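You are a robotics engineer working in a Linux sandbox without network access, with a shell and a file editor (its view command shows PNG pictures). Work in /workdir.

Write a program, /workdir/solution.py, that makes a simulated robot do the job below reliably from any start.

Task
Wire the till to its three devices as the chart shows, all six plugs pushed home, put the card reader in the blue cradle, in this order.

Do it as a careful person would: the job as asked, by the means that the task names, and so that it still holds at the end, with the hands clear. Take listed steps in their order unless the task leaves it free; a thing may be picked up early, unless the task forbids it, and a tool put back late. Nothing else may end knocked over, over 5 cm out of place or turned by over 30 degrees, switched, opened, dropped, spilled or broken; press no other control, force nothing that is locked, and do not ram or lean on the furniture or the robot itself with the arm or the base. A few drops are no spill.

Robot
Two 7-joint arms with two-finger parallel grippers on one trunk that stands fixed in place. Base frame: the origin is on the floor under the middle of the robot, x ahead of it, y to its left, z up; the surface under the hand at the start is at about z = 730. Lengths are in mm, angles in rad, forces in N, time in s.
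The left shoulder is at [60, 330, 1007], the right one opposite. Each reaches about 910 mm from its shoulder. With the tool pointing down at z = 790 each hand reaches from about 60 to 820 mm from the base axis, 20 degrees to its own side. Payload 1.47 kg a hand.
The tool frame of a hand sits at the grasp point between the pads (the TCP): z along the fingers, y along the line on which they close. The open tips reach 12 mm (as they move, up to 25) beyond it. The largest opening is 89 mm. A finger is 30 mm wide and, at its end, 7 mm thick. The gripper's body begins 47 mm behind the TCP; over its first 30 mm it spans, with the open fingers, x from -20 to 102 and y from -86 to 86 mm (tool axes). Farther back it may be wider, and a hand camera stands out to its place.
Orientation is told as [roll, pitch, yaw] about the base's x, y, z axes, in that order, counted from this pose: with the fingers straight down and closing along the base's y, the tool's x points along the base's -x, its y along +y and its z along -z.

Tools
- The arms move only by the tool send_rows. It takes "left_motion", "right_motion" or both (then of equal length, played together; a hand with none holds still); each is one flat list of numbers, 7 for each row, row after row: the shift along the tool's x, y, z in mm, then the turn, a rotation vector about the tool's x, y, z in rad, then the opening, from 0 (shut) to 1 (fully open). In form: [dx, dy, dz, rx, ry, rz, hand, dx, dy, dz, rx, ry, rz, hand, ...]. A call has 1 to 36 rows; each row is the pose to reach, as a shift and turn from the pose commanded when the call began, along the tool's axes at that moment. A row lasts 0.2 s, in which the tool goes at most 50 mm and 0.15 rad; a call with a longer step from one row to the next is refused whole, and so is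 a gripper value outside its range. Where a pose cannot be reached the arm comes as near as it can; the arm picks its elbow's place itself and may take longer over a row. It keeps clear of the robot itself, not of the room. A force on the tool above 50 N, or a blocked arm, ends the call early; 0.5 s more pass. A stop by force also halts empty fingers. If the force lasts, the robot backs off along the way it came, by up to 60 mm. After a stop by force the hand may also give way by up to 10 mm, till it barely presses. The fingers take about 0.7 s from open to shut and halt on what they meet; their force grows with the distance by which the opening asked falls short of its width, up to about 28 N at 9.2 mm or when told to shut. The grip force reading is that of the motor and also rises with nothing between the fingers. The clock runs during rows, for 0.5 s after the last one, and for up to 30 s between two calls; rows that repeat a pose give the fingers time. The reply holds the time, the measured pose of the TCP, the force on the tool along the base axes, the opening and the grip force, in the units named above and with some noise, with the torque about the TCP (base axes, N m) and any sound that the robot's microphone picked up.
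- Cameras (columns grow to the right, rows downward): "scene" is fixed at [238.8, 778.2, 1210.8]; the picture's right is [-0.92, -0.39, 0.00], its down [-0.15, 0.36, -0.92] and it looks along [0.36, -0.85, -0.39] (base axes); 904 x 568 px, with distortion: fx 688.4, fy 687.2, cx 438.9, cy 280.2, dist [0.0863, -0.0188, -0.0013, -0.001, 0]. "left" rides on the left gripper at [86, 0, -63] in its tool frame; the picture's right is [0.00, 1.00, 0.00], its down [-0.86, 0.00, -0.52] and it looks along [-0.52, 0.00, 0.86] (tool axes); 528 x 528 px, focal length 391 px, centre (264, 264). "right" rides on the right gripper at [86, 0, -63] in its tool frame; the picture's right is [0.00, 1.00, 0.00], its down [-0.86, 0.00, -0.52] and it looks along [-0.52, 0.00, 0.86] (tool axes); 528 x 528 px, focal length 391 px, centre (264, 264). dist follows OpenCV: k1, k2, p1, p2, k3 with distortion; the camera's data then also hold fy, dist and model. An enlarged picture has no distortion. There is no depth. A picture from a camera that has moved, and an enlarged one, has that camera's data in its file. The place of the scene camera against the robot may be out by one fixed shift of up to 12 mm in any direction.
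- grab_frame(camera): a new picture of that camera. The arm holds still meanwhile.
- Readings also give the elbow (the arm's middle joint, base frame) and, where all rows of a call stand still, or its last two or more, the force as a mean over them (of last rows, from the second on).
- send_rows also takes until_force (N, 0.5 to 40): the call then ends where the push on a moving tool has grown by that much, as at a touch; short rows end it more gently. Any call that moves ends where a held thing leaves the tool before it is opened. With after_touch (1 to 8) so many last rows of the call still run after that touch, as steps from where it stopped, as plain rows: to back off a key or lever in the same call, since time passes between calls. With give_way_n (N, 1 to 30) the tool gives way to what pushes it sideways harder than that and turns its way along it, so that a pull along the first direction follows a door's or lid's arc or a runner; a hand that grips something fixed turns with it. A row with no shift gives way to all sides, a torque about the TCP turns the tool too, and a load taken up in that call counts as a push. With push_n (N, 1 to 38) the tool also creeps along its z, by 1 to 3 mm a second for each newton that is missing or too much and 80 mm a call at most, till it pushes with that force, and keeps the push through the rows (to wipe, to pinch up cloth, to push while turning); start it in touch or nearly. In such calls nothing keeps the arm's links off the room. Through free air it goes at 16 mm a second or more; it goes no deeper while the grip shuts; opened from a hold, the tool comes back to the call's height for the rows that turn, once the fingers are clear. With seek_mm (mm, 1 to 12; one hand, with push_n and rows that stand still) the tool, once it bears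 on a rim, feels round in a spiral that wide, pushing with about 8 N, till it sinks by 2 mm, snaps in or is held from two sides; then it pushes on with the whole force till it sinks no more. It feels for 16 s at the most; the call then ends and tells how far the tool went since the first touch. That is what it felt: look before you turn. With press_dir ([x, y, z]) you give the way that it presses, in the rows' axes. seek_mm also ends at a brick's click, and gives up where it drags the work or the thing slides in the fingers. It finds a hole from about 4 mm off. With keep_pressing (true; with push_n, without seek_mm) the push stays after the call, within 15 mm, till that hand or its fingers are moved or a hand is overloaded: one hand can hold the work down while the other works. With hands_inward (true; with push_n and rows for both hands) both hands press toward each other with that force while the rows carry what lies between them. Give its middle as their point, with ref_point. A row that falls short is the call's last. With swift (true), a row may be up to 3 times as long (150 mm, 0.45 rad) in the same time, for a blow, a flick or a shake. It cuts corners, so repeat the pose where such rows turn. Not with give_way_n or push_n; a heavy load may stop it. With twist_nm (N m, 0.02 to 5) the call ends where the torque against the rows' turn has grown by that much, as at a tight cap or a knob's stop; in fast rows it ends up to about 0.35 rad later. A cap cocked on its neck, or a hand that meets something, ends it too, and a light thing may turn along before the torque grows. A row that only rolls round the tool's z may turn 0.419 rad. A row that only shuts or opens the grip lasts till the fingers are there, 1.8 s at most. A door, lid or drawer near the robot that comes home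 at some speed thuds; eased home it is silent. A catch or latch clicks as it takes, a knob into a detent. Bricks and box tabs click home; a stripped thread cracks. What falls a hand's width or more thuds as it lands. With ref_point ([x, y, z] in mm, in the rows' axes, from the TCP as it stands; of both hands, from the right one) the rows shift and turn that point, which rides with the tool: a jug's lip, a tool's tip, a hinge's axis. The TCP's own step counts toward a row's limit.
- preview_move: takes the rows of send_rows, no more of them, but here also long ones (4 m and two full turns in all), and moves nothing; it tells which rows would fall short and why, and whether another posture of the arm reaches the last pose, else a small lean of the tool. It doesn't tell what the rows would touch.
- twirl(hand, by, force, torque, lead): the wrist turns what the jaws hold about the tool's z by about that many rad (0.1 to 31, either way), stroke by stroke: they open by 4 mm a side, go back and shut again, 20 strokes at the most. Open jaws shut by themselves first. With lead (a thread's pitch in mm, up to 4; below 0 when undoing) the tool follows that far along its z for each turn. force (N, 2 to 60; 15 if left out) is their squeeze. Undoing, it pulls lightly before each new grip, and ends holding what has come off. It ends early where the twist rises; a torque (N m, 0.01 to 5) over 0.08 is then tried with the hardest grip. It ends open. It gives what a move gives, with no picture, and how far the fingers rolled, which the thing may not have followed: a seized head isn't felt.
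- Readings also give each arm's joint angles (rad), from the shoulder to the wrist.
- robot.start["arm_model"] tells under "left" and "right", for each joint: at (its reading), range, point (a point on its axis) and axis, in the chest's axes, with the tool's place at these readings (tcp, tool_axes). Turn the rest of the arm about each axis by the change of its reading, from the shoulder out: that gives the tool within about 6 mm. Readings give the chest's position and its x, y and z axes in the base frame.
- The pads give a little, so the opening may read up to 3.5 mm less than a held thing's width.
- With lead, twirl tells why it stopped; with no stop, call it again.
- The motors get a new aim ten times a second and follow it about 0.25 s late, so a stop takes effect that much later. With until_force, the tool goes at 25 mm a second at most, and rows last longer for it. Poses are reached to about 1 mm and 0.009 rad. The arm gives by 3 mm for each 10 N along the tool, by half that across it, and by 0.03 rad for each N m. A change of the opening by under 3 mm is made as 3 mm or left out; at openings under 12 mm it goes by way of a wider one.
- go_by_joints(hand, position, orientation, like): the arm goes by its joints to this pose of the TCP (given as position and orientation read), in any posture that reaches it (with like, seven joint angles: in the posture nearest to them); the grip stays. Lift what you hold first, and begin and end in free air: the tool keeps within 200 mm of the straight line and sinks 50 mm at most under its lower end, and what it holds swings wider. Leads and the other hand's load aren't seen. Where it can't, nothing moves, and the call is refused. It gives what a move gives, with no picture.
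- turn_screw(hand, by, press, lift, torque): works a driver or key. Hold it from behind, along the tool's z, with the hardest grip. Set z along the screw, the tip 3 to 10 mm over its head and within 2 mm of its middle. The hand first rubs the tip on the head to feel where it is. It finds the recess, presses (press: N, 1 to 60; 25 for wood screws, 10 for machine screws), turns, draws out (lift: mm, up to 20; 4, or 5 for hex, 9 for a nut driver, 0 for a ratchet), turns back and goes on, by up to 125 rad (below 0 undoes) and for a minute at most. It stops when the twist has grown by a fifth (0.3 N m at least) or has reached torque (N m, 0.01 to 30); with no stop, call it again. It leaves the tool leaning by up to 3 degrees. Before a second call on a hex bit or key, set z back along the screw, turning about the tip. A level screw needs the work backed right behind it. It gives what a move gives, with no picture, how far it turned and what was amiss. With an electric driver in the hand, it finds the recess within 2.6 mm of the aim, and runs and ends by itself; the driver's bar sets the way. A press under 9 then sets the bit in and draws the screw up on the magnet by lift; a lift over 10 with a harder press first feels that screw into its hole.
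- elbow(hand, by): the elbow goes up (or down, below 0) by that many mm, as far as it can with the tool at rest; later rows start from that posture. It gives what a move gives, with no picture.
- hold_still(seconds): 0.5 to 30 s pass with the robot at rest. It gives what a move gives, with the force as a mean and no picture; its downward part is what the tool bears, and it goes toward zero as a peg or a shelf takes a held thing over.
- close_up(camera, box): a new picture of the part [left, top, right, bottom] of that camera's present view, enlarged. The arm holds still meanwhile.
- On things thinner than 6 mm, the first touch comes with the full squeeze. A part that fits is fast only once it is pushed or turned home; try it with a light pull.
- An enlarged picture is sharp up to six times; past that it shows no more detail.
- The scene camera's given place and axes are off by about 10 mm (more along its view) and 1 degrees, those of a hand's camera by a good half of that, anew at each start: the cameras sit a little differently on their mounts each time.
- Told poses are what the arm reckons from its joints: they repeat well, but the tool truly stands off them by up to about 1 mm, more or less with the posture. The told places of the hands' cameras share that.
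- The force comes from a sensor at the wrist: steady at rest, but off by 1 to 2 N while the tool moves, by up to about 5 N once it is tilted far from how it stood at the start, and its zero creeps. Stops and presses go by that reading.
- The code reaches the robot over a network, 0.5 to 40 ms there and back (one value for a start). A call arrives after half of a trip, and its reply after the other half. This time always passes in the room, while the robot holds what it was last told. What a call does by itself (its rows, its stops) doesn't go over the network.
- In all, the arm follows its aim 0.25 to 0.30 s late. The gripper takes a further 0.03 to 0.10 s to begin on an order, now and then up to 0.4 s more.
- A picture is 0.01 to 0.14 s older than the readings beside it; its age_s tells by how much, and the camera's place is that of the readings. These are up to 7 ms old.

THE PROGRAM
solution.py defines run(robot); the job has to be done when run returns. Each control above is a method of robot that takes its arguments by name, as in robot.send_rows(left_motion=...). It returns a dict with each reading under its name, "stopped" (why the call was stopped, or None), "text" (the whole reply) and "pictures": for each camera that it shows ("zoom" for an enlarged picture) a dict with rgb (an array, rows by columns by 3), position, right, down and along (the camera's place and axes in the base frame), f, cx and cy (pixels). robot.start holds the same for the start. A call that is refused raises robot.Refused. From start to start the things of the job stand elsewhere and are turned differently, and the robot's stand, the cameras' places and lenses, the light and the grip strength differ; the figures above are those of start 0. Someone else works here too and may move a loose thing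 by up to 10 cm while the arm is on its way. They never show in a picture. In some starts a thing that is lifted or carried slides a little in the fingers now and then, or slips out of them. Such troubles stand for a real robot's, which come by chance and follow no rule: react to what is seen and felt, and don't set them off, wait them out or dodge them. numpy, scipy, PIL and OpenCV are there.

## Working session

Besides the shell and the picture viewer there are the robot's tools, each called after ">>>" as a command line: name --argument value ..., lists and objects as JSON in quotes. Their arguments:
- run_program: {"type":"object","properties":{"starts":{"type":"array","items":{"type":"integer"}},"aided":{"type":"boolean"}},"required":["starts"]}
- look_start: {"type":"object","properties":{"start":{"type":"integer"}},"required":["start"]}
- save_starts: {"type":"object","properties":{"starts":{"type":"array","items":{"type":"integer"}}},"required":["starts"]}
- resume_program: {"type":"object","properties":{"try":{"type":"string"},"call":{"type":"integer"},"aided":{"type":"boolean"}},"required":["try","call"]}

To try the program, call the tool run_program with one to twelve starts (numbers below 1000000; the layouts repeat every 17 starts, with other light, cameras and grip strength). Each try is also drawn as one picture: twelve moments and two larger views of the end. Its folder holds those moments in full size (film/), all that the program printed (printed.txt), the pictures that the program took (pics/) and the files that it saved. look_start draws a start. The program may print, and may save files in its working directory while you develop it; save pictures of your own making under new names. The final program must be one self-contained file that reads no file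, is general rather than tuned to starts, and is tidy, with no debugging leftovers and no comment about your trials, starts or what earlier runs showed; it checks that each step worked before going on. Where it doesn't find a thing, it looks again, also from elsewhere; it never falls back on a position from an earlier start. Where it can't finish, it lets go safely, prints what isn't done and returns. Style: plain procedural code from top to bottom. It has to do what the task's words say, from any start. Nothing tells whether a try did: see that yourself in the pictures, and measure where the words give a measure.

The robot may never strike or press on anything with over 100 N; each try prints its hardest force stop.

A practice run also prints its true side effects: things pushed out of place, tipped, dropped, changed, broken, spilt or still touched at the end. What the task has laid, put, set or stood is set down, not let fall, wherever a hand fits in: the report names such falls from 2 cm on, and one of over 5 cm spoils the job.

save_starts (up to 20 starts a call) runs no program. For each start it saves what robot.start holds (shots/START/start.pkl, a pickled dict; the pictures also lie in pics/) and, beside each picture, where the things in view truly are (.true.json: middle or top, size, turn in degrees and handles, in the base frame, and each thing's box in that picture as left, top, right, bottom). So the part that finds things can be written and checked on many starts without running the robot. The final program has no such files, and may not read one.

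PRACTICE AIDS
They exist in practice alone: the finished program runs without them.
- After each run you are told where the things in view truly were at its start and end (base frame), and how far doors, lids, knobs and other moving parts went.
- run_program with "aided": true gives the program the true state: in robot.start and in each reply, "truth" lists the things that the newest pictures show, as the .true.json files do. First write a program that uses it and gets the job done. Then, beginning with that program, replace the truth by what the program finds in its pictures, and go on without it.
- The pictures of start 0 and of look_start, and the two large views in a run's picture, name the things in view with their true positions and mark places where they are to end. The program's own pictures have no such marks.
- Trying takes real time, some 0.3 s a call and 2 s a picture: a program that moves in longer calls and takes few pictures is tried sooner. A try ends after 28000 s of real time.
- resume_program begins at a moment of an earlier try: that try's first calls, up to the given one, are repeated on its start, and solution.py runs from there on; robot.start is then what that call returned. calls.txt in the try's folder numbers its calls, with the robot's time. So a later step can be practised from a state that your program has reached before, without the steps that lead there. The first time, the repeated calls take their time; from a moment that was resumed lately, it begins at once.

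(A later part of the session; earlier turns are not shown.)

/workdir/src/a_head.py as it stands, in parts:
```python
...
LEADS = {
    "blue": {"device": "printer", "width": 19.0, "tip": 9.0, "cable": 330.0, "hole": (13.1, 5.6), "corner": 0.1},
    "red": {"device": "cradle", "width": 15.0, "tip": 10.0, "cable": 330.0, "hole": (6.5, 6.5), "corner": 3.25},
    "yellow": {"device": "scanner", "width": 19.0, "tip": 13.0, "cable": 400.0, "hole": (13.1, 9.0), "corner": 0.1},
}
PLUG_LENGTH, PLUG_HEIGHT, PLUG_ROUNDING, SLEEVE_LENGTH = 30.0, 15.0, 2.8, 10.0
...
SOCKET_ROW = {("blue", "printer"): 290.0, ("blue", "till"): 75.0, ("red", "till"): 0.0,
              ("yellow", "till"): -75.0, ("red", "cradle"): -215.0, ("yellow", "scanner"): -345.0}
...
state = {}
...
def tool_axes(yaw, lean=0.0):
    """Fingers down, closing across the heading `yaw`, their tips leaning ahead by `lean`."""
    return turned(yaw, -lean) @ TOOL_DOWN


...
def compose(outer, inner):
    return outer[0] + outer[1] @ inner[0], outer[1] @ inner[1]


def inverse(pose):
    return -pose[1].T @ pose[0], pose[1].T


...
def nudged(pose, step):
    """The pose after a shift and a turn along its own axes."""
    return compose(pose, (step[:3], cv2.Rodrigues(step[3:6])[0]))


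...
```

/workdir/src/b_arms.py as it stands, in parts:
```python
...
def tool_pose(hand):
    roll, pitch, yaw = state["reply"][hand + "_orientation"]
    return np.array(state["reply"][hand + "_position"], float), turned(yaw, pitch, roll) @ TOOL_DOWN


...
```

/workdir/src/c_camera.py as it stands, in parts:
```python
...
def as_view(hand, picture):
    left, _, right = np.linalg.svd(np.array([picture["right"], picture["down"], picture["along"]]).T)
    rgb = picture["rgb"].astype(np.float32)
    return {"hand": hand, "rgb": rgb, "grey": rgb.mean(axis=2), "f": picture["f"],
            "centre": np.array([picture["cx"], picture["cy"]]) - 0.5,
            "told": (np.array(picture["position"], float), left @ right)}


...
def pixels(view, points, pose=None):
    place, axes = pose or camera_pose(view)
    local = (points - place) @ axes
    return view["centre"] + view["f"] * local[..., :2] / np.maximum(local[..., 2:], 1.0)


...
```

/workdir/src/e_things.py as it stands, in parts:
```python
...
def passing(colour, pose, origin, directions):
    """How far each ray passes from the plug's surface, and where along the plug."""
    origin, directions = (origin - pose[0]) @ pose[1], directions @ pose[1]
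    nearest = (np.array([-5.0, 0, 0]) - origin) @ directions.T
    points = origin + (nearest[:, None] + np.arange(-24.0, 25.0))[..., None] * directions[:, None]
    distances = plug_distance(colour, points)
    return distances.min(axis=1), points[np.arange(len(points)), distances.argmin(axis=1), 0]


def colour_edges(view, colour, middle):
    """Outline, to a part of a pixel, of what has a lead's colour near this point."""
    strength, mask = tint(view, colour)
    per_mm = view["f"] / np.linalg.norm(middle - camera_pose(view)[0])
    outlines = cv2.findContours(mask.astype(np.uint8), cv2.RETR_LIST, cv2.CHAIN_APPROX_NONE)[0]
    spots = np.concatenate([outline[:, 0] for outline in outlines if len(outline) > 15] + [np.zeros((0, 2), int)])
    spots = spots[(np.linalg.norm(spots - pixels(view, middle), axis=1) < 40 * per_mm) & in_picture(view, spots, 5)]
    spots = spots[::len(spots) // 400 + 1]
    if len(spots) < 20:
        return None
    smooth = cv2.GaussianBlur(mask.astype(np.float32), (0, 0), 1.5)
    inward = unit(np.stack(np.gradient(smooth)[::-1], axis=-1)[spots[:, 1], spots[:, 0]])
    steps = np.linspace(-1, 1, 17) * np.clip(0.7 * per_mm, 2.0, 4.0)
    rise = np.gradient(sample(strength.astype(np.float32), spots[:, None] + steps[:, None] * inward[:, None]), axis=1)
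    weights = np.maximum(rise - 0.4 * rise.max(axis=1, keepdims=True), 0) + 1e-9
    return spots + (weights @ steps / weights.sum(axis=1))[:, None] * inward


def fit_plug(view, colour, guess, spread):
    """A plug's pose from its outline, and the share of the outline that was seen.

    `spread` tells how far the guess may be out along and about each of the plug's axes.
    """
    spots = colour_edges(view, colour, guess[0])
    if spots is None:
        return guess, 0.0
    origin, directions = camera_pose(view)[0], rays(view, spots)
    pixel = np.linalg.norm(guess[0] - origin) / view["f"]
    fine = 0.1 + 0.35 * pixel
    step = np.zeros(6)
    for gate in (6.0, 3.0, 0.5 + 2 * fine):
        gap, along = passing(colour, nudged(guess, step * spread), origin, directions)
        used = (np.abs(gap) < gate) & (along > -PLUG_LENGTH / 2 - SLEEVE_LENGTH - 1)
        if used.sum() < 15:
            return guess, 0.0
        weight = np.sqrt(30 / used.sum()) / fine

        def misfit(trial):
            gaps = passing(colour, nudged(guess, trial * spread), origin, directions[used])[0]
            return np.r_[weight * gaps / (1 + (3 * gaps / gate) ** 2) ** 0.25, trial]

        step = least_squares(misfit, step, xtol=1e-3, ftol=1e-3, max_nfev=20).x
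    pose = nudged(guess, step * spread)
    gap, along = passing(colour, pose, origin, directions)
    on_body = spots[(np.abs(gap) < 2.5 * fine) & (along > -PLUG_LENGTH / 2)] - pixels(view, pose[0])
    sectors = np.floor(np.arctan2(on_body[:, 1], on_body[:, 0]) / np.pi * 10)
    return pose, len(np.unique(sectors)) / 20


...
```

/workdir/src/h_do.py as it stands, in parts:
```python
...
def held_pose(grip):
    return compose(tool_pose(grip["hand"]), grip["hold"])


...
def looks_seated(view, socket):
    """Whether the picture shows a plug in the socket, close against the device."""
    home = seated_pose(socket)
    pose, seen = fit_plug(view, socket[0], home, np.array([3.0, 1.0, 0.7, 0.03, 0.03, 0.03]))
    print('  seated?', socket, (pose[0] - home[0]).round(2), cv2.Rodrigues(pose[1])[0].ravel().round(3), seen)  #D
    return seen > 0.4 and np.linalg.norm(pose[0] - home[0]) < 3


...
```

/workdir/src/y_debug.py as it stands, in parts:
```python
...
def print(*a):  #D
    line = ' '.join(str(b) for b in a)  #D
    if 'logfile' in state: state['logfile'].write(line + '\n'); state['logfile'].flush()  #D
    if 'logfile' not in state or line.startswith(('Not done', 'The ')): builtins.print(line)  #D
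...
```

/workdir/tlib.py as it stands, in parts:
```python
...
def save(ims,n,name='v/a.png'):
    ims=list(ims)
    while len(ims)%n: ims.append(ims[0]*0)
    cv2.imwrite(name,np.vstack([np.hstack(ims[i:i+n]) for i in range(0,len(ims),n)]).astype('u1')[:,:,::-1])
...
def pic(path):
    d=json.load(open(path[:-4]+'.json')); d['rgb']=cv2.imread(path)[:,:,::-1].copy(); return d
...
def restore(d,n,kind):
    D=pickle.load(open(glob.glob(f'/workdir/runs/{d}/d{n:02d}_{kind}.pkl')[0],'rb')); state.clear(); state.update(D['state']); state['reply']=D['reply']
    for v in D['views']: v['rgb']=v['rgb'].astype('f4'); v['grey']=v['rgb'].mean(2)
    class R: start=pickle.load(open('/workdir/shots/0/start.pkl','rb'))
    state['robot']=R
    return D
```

View /workdir/m.jpg

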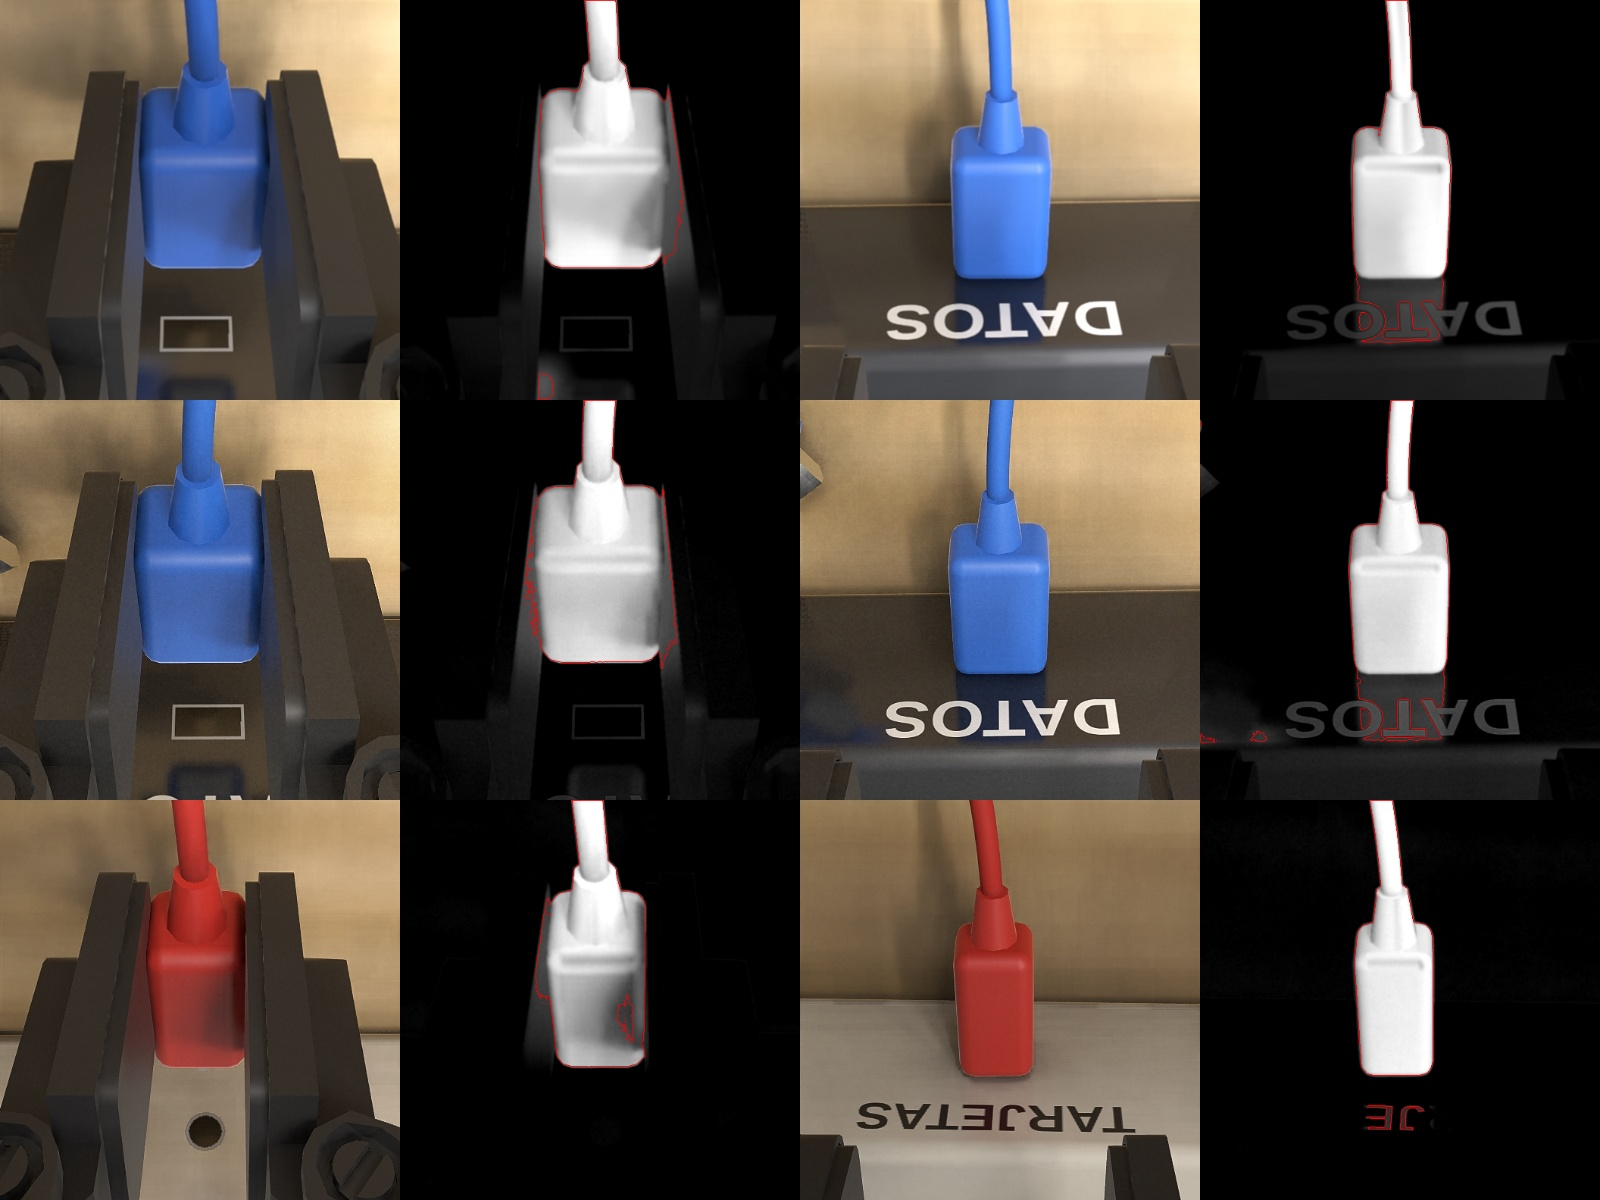

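```bash
cd /workdir && cp -r src src_v1 && python - <<'E'
s=open('src/e_things.py').read()
old=s[s.index('    outlines = cv2.findContours'):s.index('    spots = np.concatenate([outline')]
new='''    near = np.hypot(*(np.indices(mask.shape) - pixels(view, middle)[::-1, None, None])) < 20 * per_mm
    if not (mask & near).any():
        return None
    mask = (strength > 0.5 * np.percentile(strength[mask & near], 70)) & cv2.dilate(mask.astype(np.uint8), np.ones((7, 7))).astype(bool)
    outlines = cv2.findContours(mask.astype(np.uint8), cv2.RETR_LIST, cv2.CHAIN_APPROX_NONE)[0]
'''
s=s.replace(old,new)
open('src/e_things.py','w').write(s)
E
cat > t1.py <<'E'
from tlib import *
ims=[]
for d in ('007_start0','007_start7'):
  fs=sorted(glob.glob(f'runs/{d}/pics/*zoom.png'))
  for k,f in enumerate(sorted(glob.glob(f'runs/{d}/d*_hand.pkl'))):
    D=restore(d,int(f.split('/d')[-1][:2]),'hand'); v=D['views'][0]; g=D['grip']; c=D['colour']; h=g['hand']
    p0=held_pose(g); out=[]
    hold=g['hold']; base=compose(tool_pose(h),(hold[0]*[1,0,1],hold[1]))
    pose,seen=fit_plug(v,c,base,np.array([3,.3,3,.01,.03,.01]))
    print(d,c,h,'hand',compose(inverse(tool_pose(h)),pose)[0].round(2),'was',hold[0].round(2),pose[0].round(1),seen,end=' ')
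    v2=as_view(h,pic(fs[2*k+1])); sock=min(SOCKET_ROW,key=lambda s:abs(state['sockets'][s][1]-pose[0][1]))
    looks_seated(v2,sock)
    sp=colour_edges(v,c,pose[0]); im=v['rgb'].copy()
    for x,y in sp.round().astype(int): im[y-1:y+1,x-1:x+1]=(0,255,0)
    ims.append(cv2.resize(im[60:400,100:440],(300,300)))
save(ims,5,'m.jpg')
E
python t1.py | paste - - | cut -c1-220
```

```text
Traceback (most recent call last):
  File "/workdir/t1.py", line 10, in <module>
    print(d,c,h,'hand',compose(inverse(tool_pose(h)),pose)[0].round(2),'was',hold[0].round(2),pose[0].round(1),seen,end=' ')
    ~~~~~^^^^^^^^^^^^^^^^^^^^^^^^^^^^^^^^^^^^^^^^^^^^^^^^^^^^^^^^^^^^^^^^^^^^^^^^^^^^^^^^^^^^^^^^^^^^^^^^^^^^^^^^^^^^^^^^^^^
TypeError: print() got an unexpected keyword argument 'end'
```

View /workdir/m.jpg

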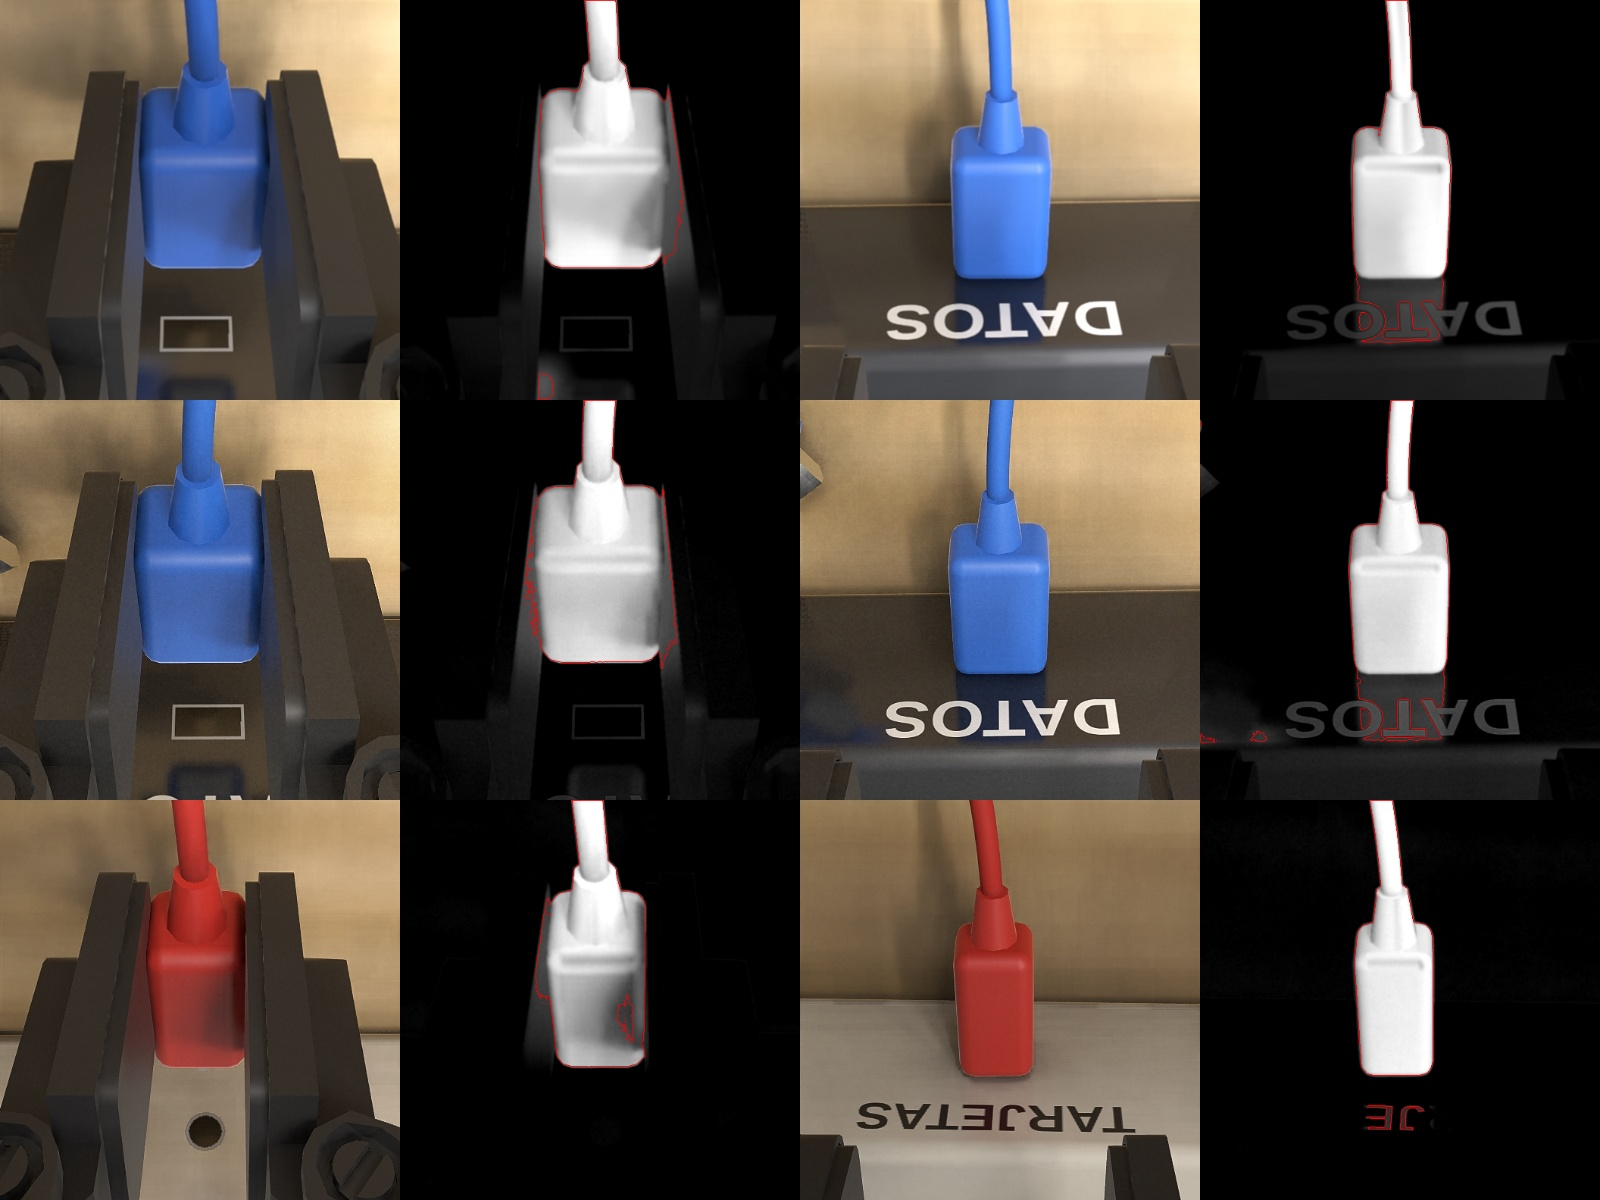

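```bash
cd /workdir && sed -i "s/,end=' ')/)/" t1.py && python t1.py | paste - - | cut -c1-220
```

```text
007_start0 blue left hand [-11.83   0.86  28.4 ] was [-6.8   1.18 23.51] [607.3 125.4 749.6] 1.0	  seated? ('blue', 'till') [-5.96  0.2  -1.22] [-0.007 -0.017  0.015] 1.0
007_start0 blue left hand [-10.95   0.49  27.43] was [-4.75  0.98 21.49] [606.5 340.8 749.6] 1.0	  seated? ('blue', 'printer') [-0.05  0.77  0.31] [ 0.025  0.01  -0.   ] 1.0
007_start0 blue right hand [-13.08  -0.84  29.85] was [-6.59 -0.14 23.53] [607.2 125.4 748.7] 0.95	  seated? ('blue', 'till') [ 0.12 -0.09 -0.75] [ 0.006  0.045 -0.033] 1.0
007_start0 red right hand [-11.1   -0.38  28.92] was [-6.83 -0.2  24.77] [605.6  50.3 749.6] 0.7	  seated? ('red', 'till') [ 0.03 -0.27 -0.71] [-0.014  0.027 -0.001] 1.0
007_start0 red right hand [-10.73  -0.32  28.4 ] was [-7.01 -0.12 24.7 ] [ 604.7 -164.8  749.2] 0.7	  seated? ('red', 'cradle') [-0.38 -0.03 -0.35] [-0.015  0.011  0.001] 1.0
007_start0 yellow left hand [-11.86   0.52  28.89] was [-9.34  0.63 26.42] [603.9 -25.4 750.8] 0.9	  seated? ('yellow', 'till') [ 0.04  0.34 -0.19] [-0.003  0.     0.005] 1.0
007_start0 yellow right hand [-7.28 -0.49 28.89] was [-6.32 -0.51 27.86] [ 599.  -295.4  752.2] 0.75	  seated? ('yellow', 'scanner') [-0.56  0.37 -1.04] [-0.002  0.009 -0.001] 1.0
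007_start7 blue left hand [-12.15  -0.24  28.26] was [-4.03  0.17 20.63] [660.5 289.6 750.8] 1.0	  seated? ('blue', 'printer') [-0.42  0.36  0.6 ] [0.009 0.011 0.005] 1.0
007_start7 blue left hand [-1.313e+01 -2.000e-02  2.835e+01] was [-5.12  0.54 20.86] [661.4  75.1 750.5] 0.95	  seated? ('blue', 'till') [-0.42  0.48  0.38] [0.018 0.026 0.002] 1.0
007_start7 red right hand [-1.140e+01  2.000e-02  2.915e+01] was [-7.49  0.19 25.13] [ 658.4 -214.7  749.9] 0.7	  seated? ('red', 'cradle') [-1.65 -0.1  -0.93] [-0.013  0.027  0.002] 1.0
007_start7 red right hand [-11.97   0.32  28.74] was [-6.49  0.39 23.14] [6.597e+02 6.000e-01 7.502e+02] 0.7	  seated? ('red', 'till') [-0.8  -0.06 -1.11] [-0.023  0.011  0.01 ] 1.0
007_start7 yellow right hand [-14.07  -0.19  32.28] was [-9.96  0.33 28.91] [658.3 -74.7 750.3] 0.9	  seated? ('yellow', 'till') [-3.39  0.39 -1.2 ] [-0.002 -0.001 -0.008] 1.0
007_start7 yellow right hand [-11.48  -0.08  30.89] was [-8.17  0.27 27.34] [ 656.  -344.3  750.9] 0.95	  seated? ('yellow', 'scanner') [-1.16 -0.34 -0.86] [-0.004  0.02  -0.001] 1.0
```

View /workdir/m.jpg

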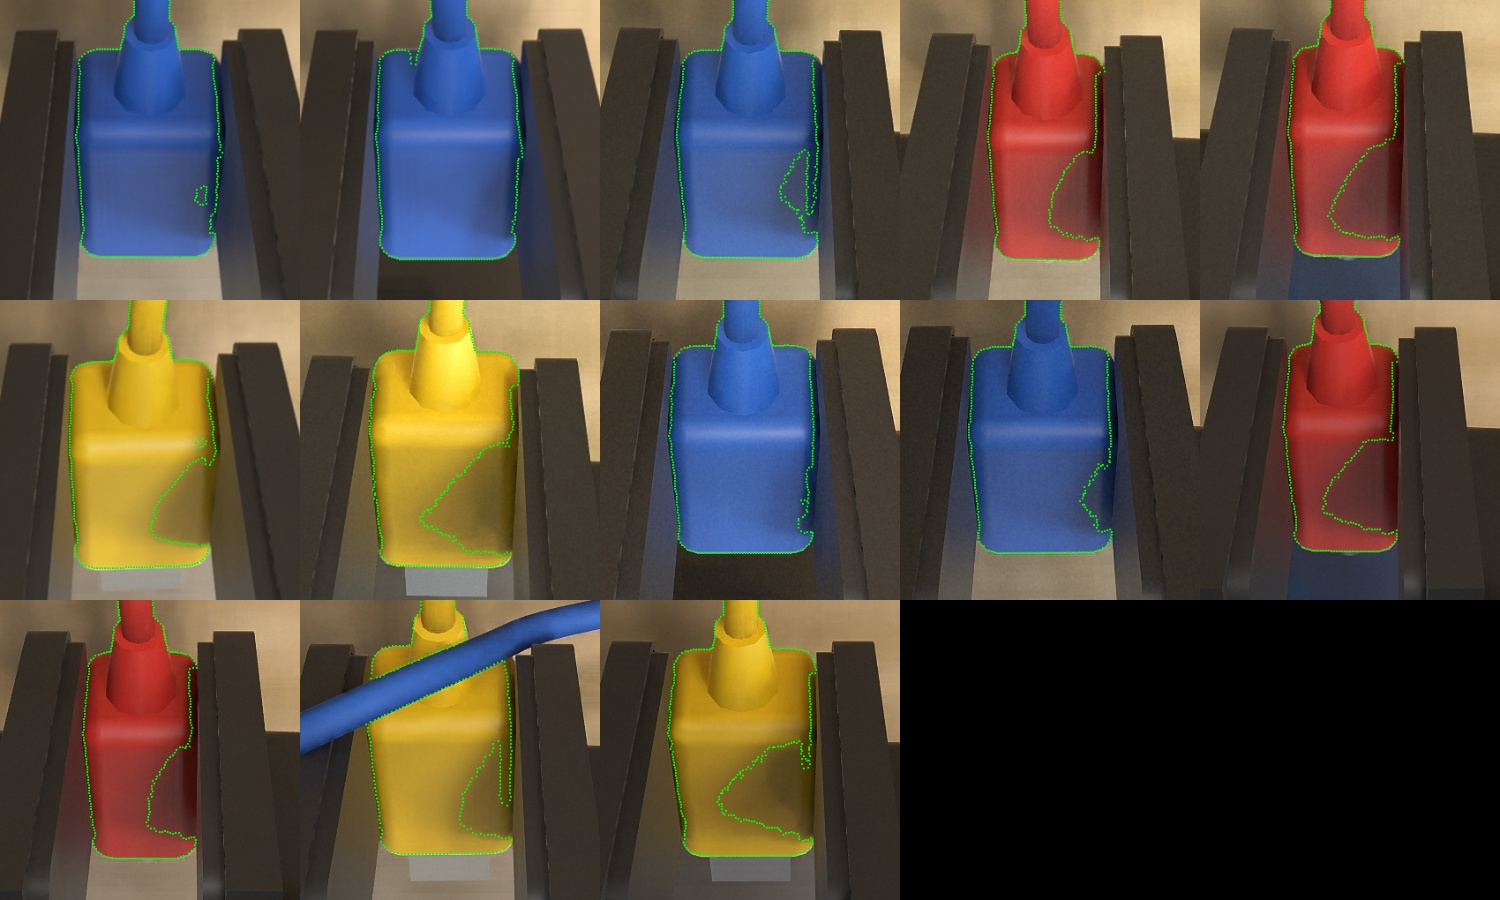

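```bash
cd /workdir && python - <<'E'
s=open('src/e_things.py').read()
s=s.replace('''"""How far each ray passes from the plug's surface, and where along the plug."""''','''"""How far each ray passes from the plug's surface, and at which point in the plug's own frame."""''')
s=s.replace("distances.argmin(axis=1), 0]","distances.argmin(axis=1)]")
s=s.replace("def fit_plug(view, colour, guess, spread):","def fit_plug(view, colour, guess, spread, flanks=True):")
s=s.replace('''each of the plug's axes.
''','''each of the plug's axes.
    The flanks are left out where the fingers shade them.
''')
s=s.replace('''        gap, along = passing(colour, nudged(guess, step * spread), origin, directions)
        used = (np.abs(gap) < gate) & (along > -PLUG_LENGTH / 2 - SLEEVE_LENGTH - 1)
''','''        gap, local = passing(colour, nudged(guess, step * spread), origin, directions)
        used = (np.abs(gap) < gate) & (local[:, 0] > -PLUG_LENGTH / 2 - SLEEVE_LENGTH - 1)
        used &= flanks | (np.abs(local[:, 1]) < LEADS[colour]["width"] / 2 - PLUG_ROUNDING)
''')
s=s.replace('''    gap, along = passing(colour, pose, origin, directions)
    on_body = spots[(np.abs(gap) < 2.5 * fine) & (along > -PLUG_LENGTH / 2)]''','''    gap, local = passing(colour, pose, origin, directions)
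    on_body = spots[(np.abs(gap) < 2.5 * fine) & (local[:, 0] > -PLUG_LENGTH / 2)]''')
open('src/e_things.py','w').write(s)
E
cat > t1.py <<'E'
from tlib import *
ims=[]
ax=tool_axes(0,.17); tool=(np.array([-7,0,2+15*np.sin(.17)])-24.9*ax[:,2],ax); print('expected',compose(inverse(tool),(np.array([0,0,7.5]),np.eye(3)))[0])
for d in ('007_start0','007_start7'):
  for k,f in enumerate(sorted(glob.glob(f'runs/{d}/d*_hand.pkl'))):
    D=restore(d,int(f.split('/d')[-1][:2]),'hand'); v=D['views'][0]; g=D['grip']; c=D['colour']; h=g['hand']
    base=compose(tool_pose(h),compose(inverse(tool),(np.array([0,0,7.5]),np.eye(3)))); out=[]
    for sp in ([1.5,.2,.7,.01,.02,.01],[4,.2,4,.01,.02,.01],[4,.2,4,.01,.2,.01]):
        pose,seen=fit_plug(v,c,base,np.array(sp),False)
        out+=[compose(inverse(base),pose)[0].round(1),round(cv2.Rodrigues(base[1].T@pose[1])[0][1,0],3),seen,'|']
    print(d[-1],c[0],h[0],*out)
E
python t1.py
```

```text
expected [-7.40025628  0.         23.16471342]
0 b l [-1.2  0.3 -0. ] -0.001 0.65 | [-1.5  0.3  0.2] 0.004 0.65 | [ 0.3  0.3 -1. ] -0.028 0.65 |
0 b l [-1.5  0.1  0.3] -0.011 0.6 | [-2.3  0.1  0.8] -0.001 0.5 | [-2.2  0.1  0.8] -0.001 0.5 |
0 b r [-1.3 -0.  -0.2] -0.005 0.6 | [-1.4 -0.  -0. ] -0.003 0.6 | [ 15.7  -0.8 -12.6] -0.747 0.65 |
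0 r r [-1.8 -0.  -0.7] 0.0 0.5 | [-1.  -0.  -1.2] -0.013 0.65 | [-0.2 -0.1 -1.8] -0.028 0.7 |
0 r r [-2.3  0.  -0.2] -0.01 0.4 | [-1.8 -0.  -0.5] -0.023 0.45 | [-39.1  -0.   23.2] 0.517 0.25 |
0 y l [-0.6  0.3 -0.8] 0.008 0.5 | [-0.4  0.3 -0.9] 0.005 0.5 | [ 1.2  0.3 -2.1] -0.025 0.6 |
0 y r [-5.1 -0.  -1.2] -0.003 0.65 | [-27.7  -1.1  11.8] 0.041 0.35 | [-1.9 -0.2 -3.7] -0.078 0.75 |
7 b l [-1.  -0.   0.1] -0.007 0.55 | [-1.3 -0.   0.3] -0.003 0.55 | [-1.2 -0.   0.2] -0.004 0.55 |
7 b l [-0.4  0.1  0.4] -0.013 0.5 | [-1.   0.   0.8] -0.004 0.45 | [ 1.8  0.  -1. ] -0.048 0.65 |
7 r r [-1.5  0.2 -0.6] -0.008 0.4 | [-1.5  0.2 -0.6] -0.009 0.4 | [ 0.3  0.1 -2. ] -0.047 0.4 |
7 r r [-0.6  0.4 -0.4] -0.015 0.4 | [-0.6  0.4 -0.4] -0.016 0.4 | [ 1.6  0.3 -2. ] -0.058 0.4 |
7 y r [ 2.7 -0.4 -2.4] 0.252 0.6 | [11.8 -0.5 -9.7] 0.076 0.65 | [-25.7  -0.8  17.3] 0.533 0.45 |
7 y r [-1.4  0.2 -1.9] 0.008 0.55 | [-0.2  0.2 -2.8] -0.014 0.65 | [-37.5   0.   24.7] 0.534 0.45 |
```

```bash
cd /workdir && python - <<'E'
s=open('src/e_things.py').read()
s=s.replace('''    mask = (strength > 0.5 * np.percentile(strength[mask & near], 70)) & cv2''','''    full = np.percentile(strength[mask & near], 70)
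    mask = (strength > 0.4 * full) & cv2''')
s=s.replace('''    return spots + (weights @ steps / weights.sum(axis=1))[:, None] * inward
''','''    sharp = rise.sum(axis=1) > 0.4 * full
    return (spots + (weights @ steps / weights.sum(axis=1))[:, None] * inward)[sharp] if sharp.sum() > 20 else None
''')
open('src/e_things.py','w').write(s)
E
cat > t1.py <<'E'
from tlib import *
ims=[]
ax=tool_axes(0,.17); tool=(np.array([-7,0,2+15*np.sin(.17)])-24.9*ax[:,2],ax)
for d in ('007_start0','007_start7'):
  for k,f in enumerate(sorted(glob.glob(f'runs/{d}/d*_hand.pkl'))):
    D=restore(d,int(f.split('/d')[-1][:2]),'hand'); v=D['views'][0]; g=D['grip']; c=D['colour']; h=g['hand']
    base=compose(tool_pose(h),compose(inverse(tool),(np.array([0,0,7.5]),np.eye(3)))); out=[]
    for sp,fl in (([1.5,.2,.7,.01,.02,.01],False),([4,.2,4,.01,.02,.01],False),([4,.2,4,.01,.2,.01],False),([4,.2,4,.01,.2,.01],True)):
        pose,seen=fit_plug(v,c,base,np.array(sp),fl)
        out+=[compose(inverse(base),pose)[0].round(1),round(cv2.Rodrigues(base[1].T@pose[1])[0][1,0],3),seen,'|']
    print(d[-1],c[0],h[0],*out)
    sp=colour_edges(v,c,pose[0]); im=v['rgb'].copy()
    for x,y in sp.round().astype(int): im[y-1:y+1,x-1:x+1]=(0,255,0)
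    ims.append(cv2.resize(im[60:400,100:440],(300,300)))
save(ims,5,'m.jpg')
E
python t1.py
```

```text
0 b l [-1.3  0.2  0. ] 0.0 0.4 | [-1.6  0.2  0.3] 0.005 0.4 | [-1.9  0.2  0.5] 0.01 0.4 | [ 1.   0.7 -1.5] -0.039 0.5 |
0 b l [-1.4  0.1  0.2] -0.018 0.45 | [-2.4  0.1  0.9] 0.0 0.45 | [-2.5  0.1  0.9] 0.0 0.45 | [ 1.2  0.3 -1.6] -0.068 0.5 |
0 b r [-1.2 -0.  -0.2] -0.007 0.5 | [-1.2 -0.  -0.2] -0.008 0.5 | [ 0.8 -0.1 -1.6] -0.042 0.55 | [ 1.3 -0.3 -1.9] -0.048 0.5 |
0 r r [-1.8 -0.  -0.8] -0.003 0.5 | [-1.6 -0.  -0.8] -0.004 0.5 | [-1.6 -0.  -0.9] -0.006 0.5 | [ 2.5 -0.2 -3.6] -0.063 0.7 |
0 r r [-2.2  0.  -0.3] -0.014 0.5 | [-2.8  0.   0.2] -0.003 0.4 | [-2.8  0.   0.2] -0.003 0.4 | [ 2.6 -0.2 -3.6] -0.093 0.7 |
0 y l [-0.7  0.3 -0.7] 0.009 0.55 | [-0.3  0.3 -1. ] 0.004 0.55 | [-0.5  0.3 -0.8] 0.007 0.55 | [ 3.4  0.7 -3.5] -0.065 0.8 |
0 y r [-5.7 -0.1 -0.8] 0.002 0.55 | [-6.  -0.1 -0.6] 0.006 0.55 | [-6.4 -0.  -0.3] 0.013 0.55 | [-1.1 -0.3 -4.2] -0.089 0.75 |
7 b l [-1.  -0.   0.1] -0.008 0.5 | [-1.4 -0.   0.3] -0.003 0.55 | [ 1.  -0.  -1.2] -0.042 0.55 | [ 4.3 -0.1 -3.4] -0.107 0.7 |
7 b l [-0.3  0.1  0.3] -0.013 0.55 | [-0.6  0.1  0.5] -0.009 0.5 | [-0.4  0.1  0.4] -0.012 0.5 | [ 5.7  0.  -3.7] -0.128 0.7 |
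7 r r [-1.4  0.2 -0.6] -0.009 0.4 | [-1.3  0.2 -0.7] -0.011 0.4 | [-0.7  0.1 -1.1] -0.022 0.4 | [ 2.8  0.3 -3.7] -0.08 0.7 |
7 r r [-0.6  0.4 -0.4] -0.017 0.45 | [-0.4  0.3 -0.5] -0.02 0.45 | [-0.1  0.3 -0.8] -0.026 0.45 | [ 4.3  0.5 -3.9] -0.108 0.75 |
7 y r [ 2.5 -0.3 -2.5] 0.232 0.45 | [ 13.2  -0.6 -10.2] 0.104 0.55 | [-25.4  -0.   17.1] 0.542 0.45 | [ 7.1 -0.  -7. ] 0.069 0.75 |
7 y r [-1.7  0.2 -1.7] 0.014 0.55 | [-0.5  0.2 -2.5] -0.009 0.65 | [-0.2  0.2 -2.7] -0.013 0.65 | [ 1.9  0.3 -4.3] -0.051 0.8 |
```

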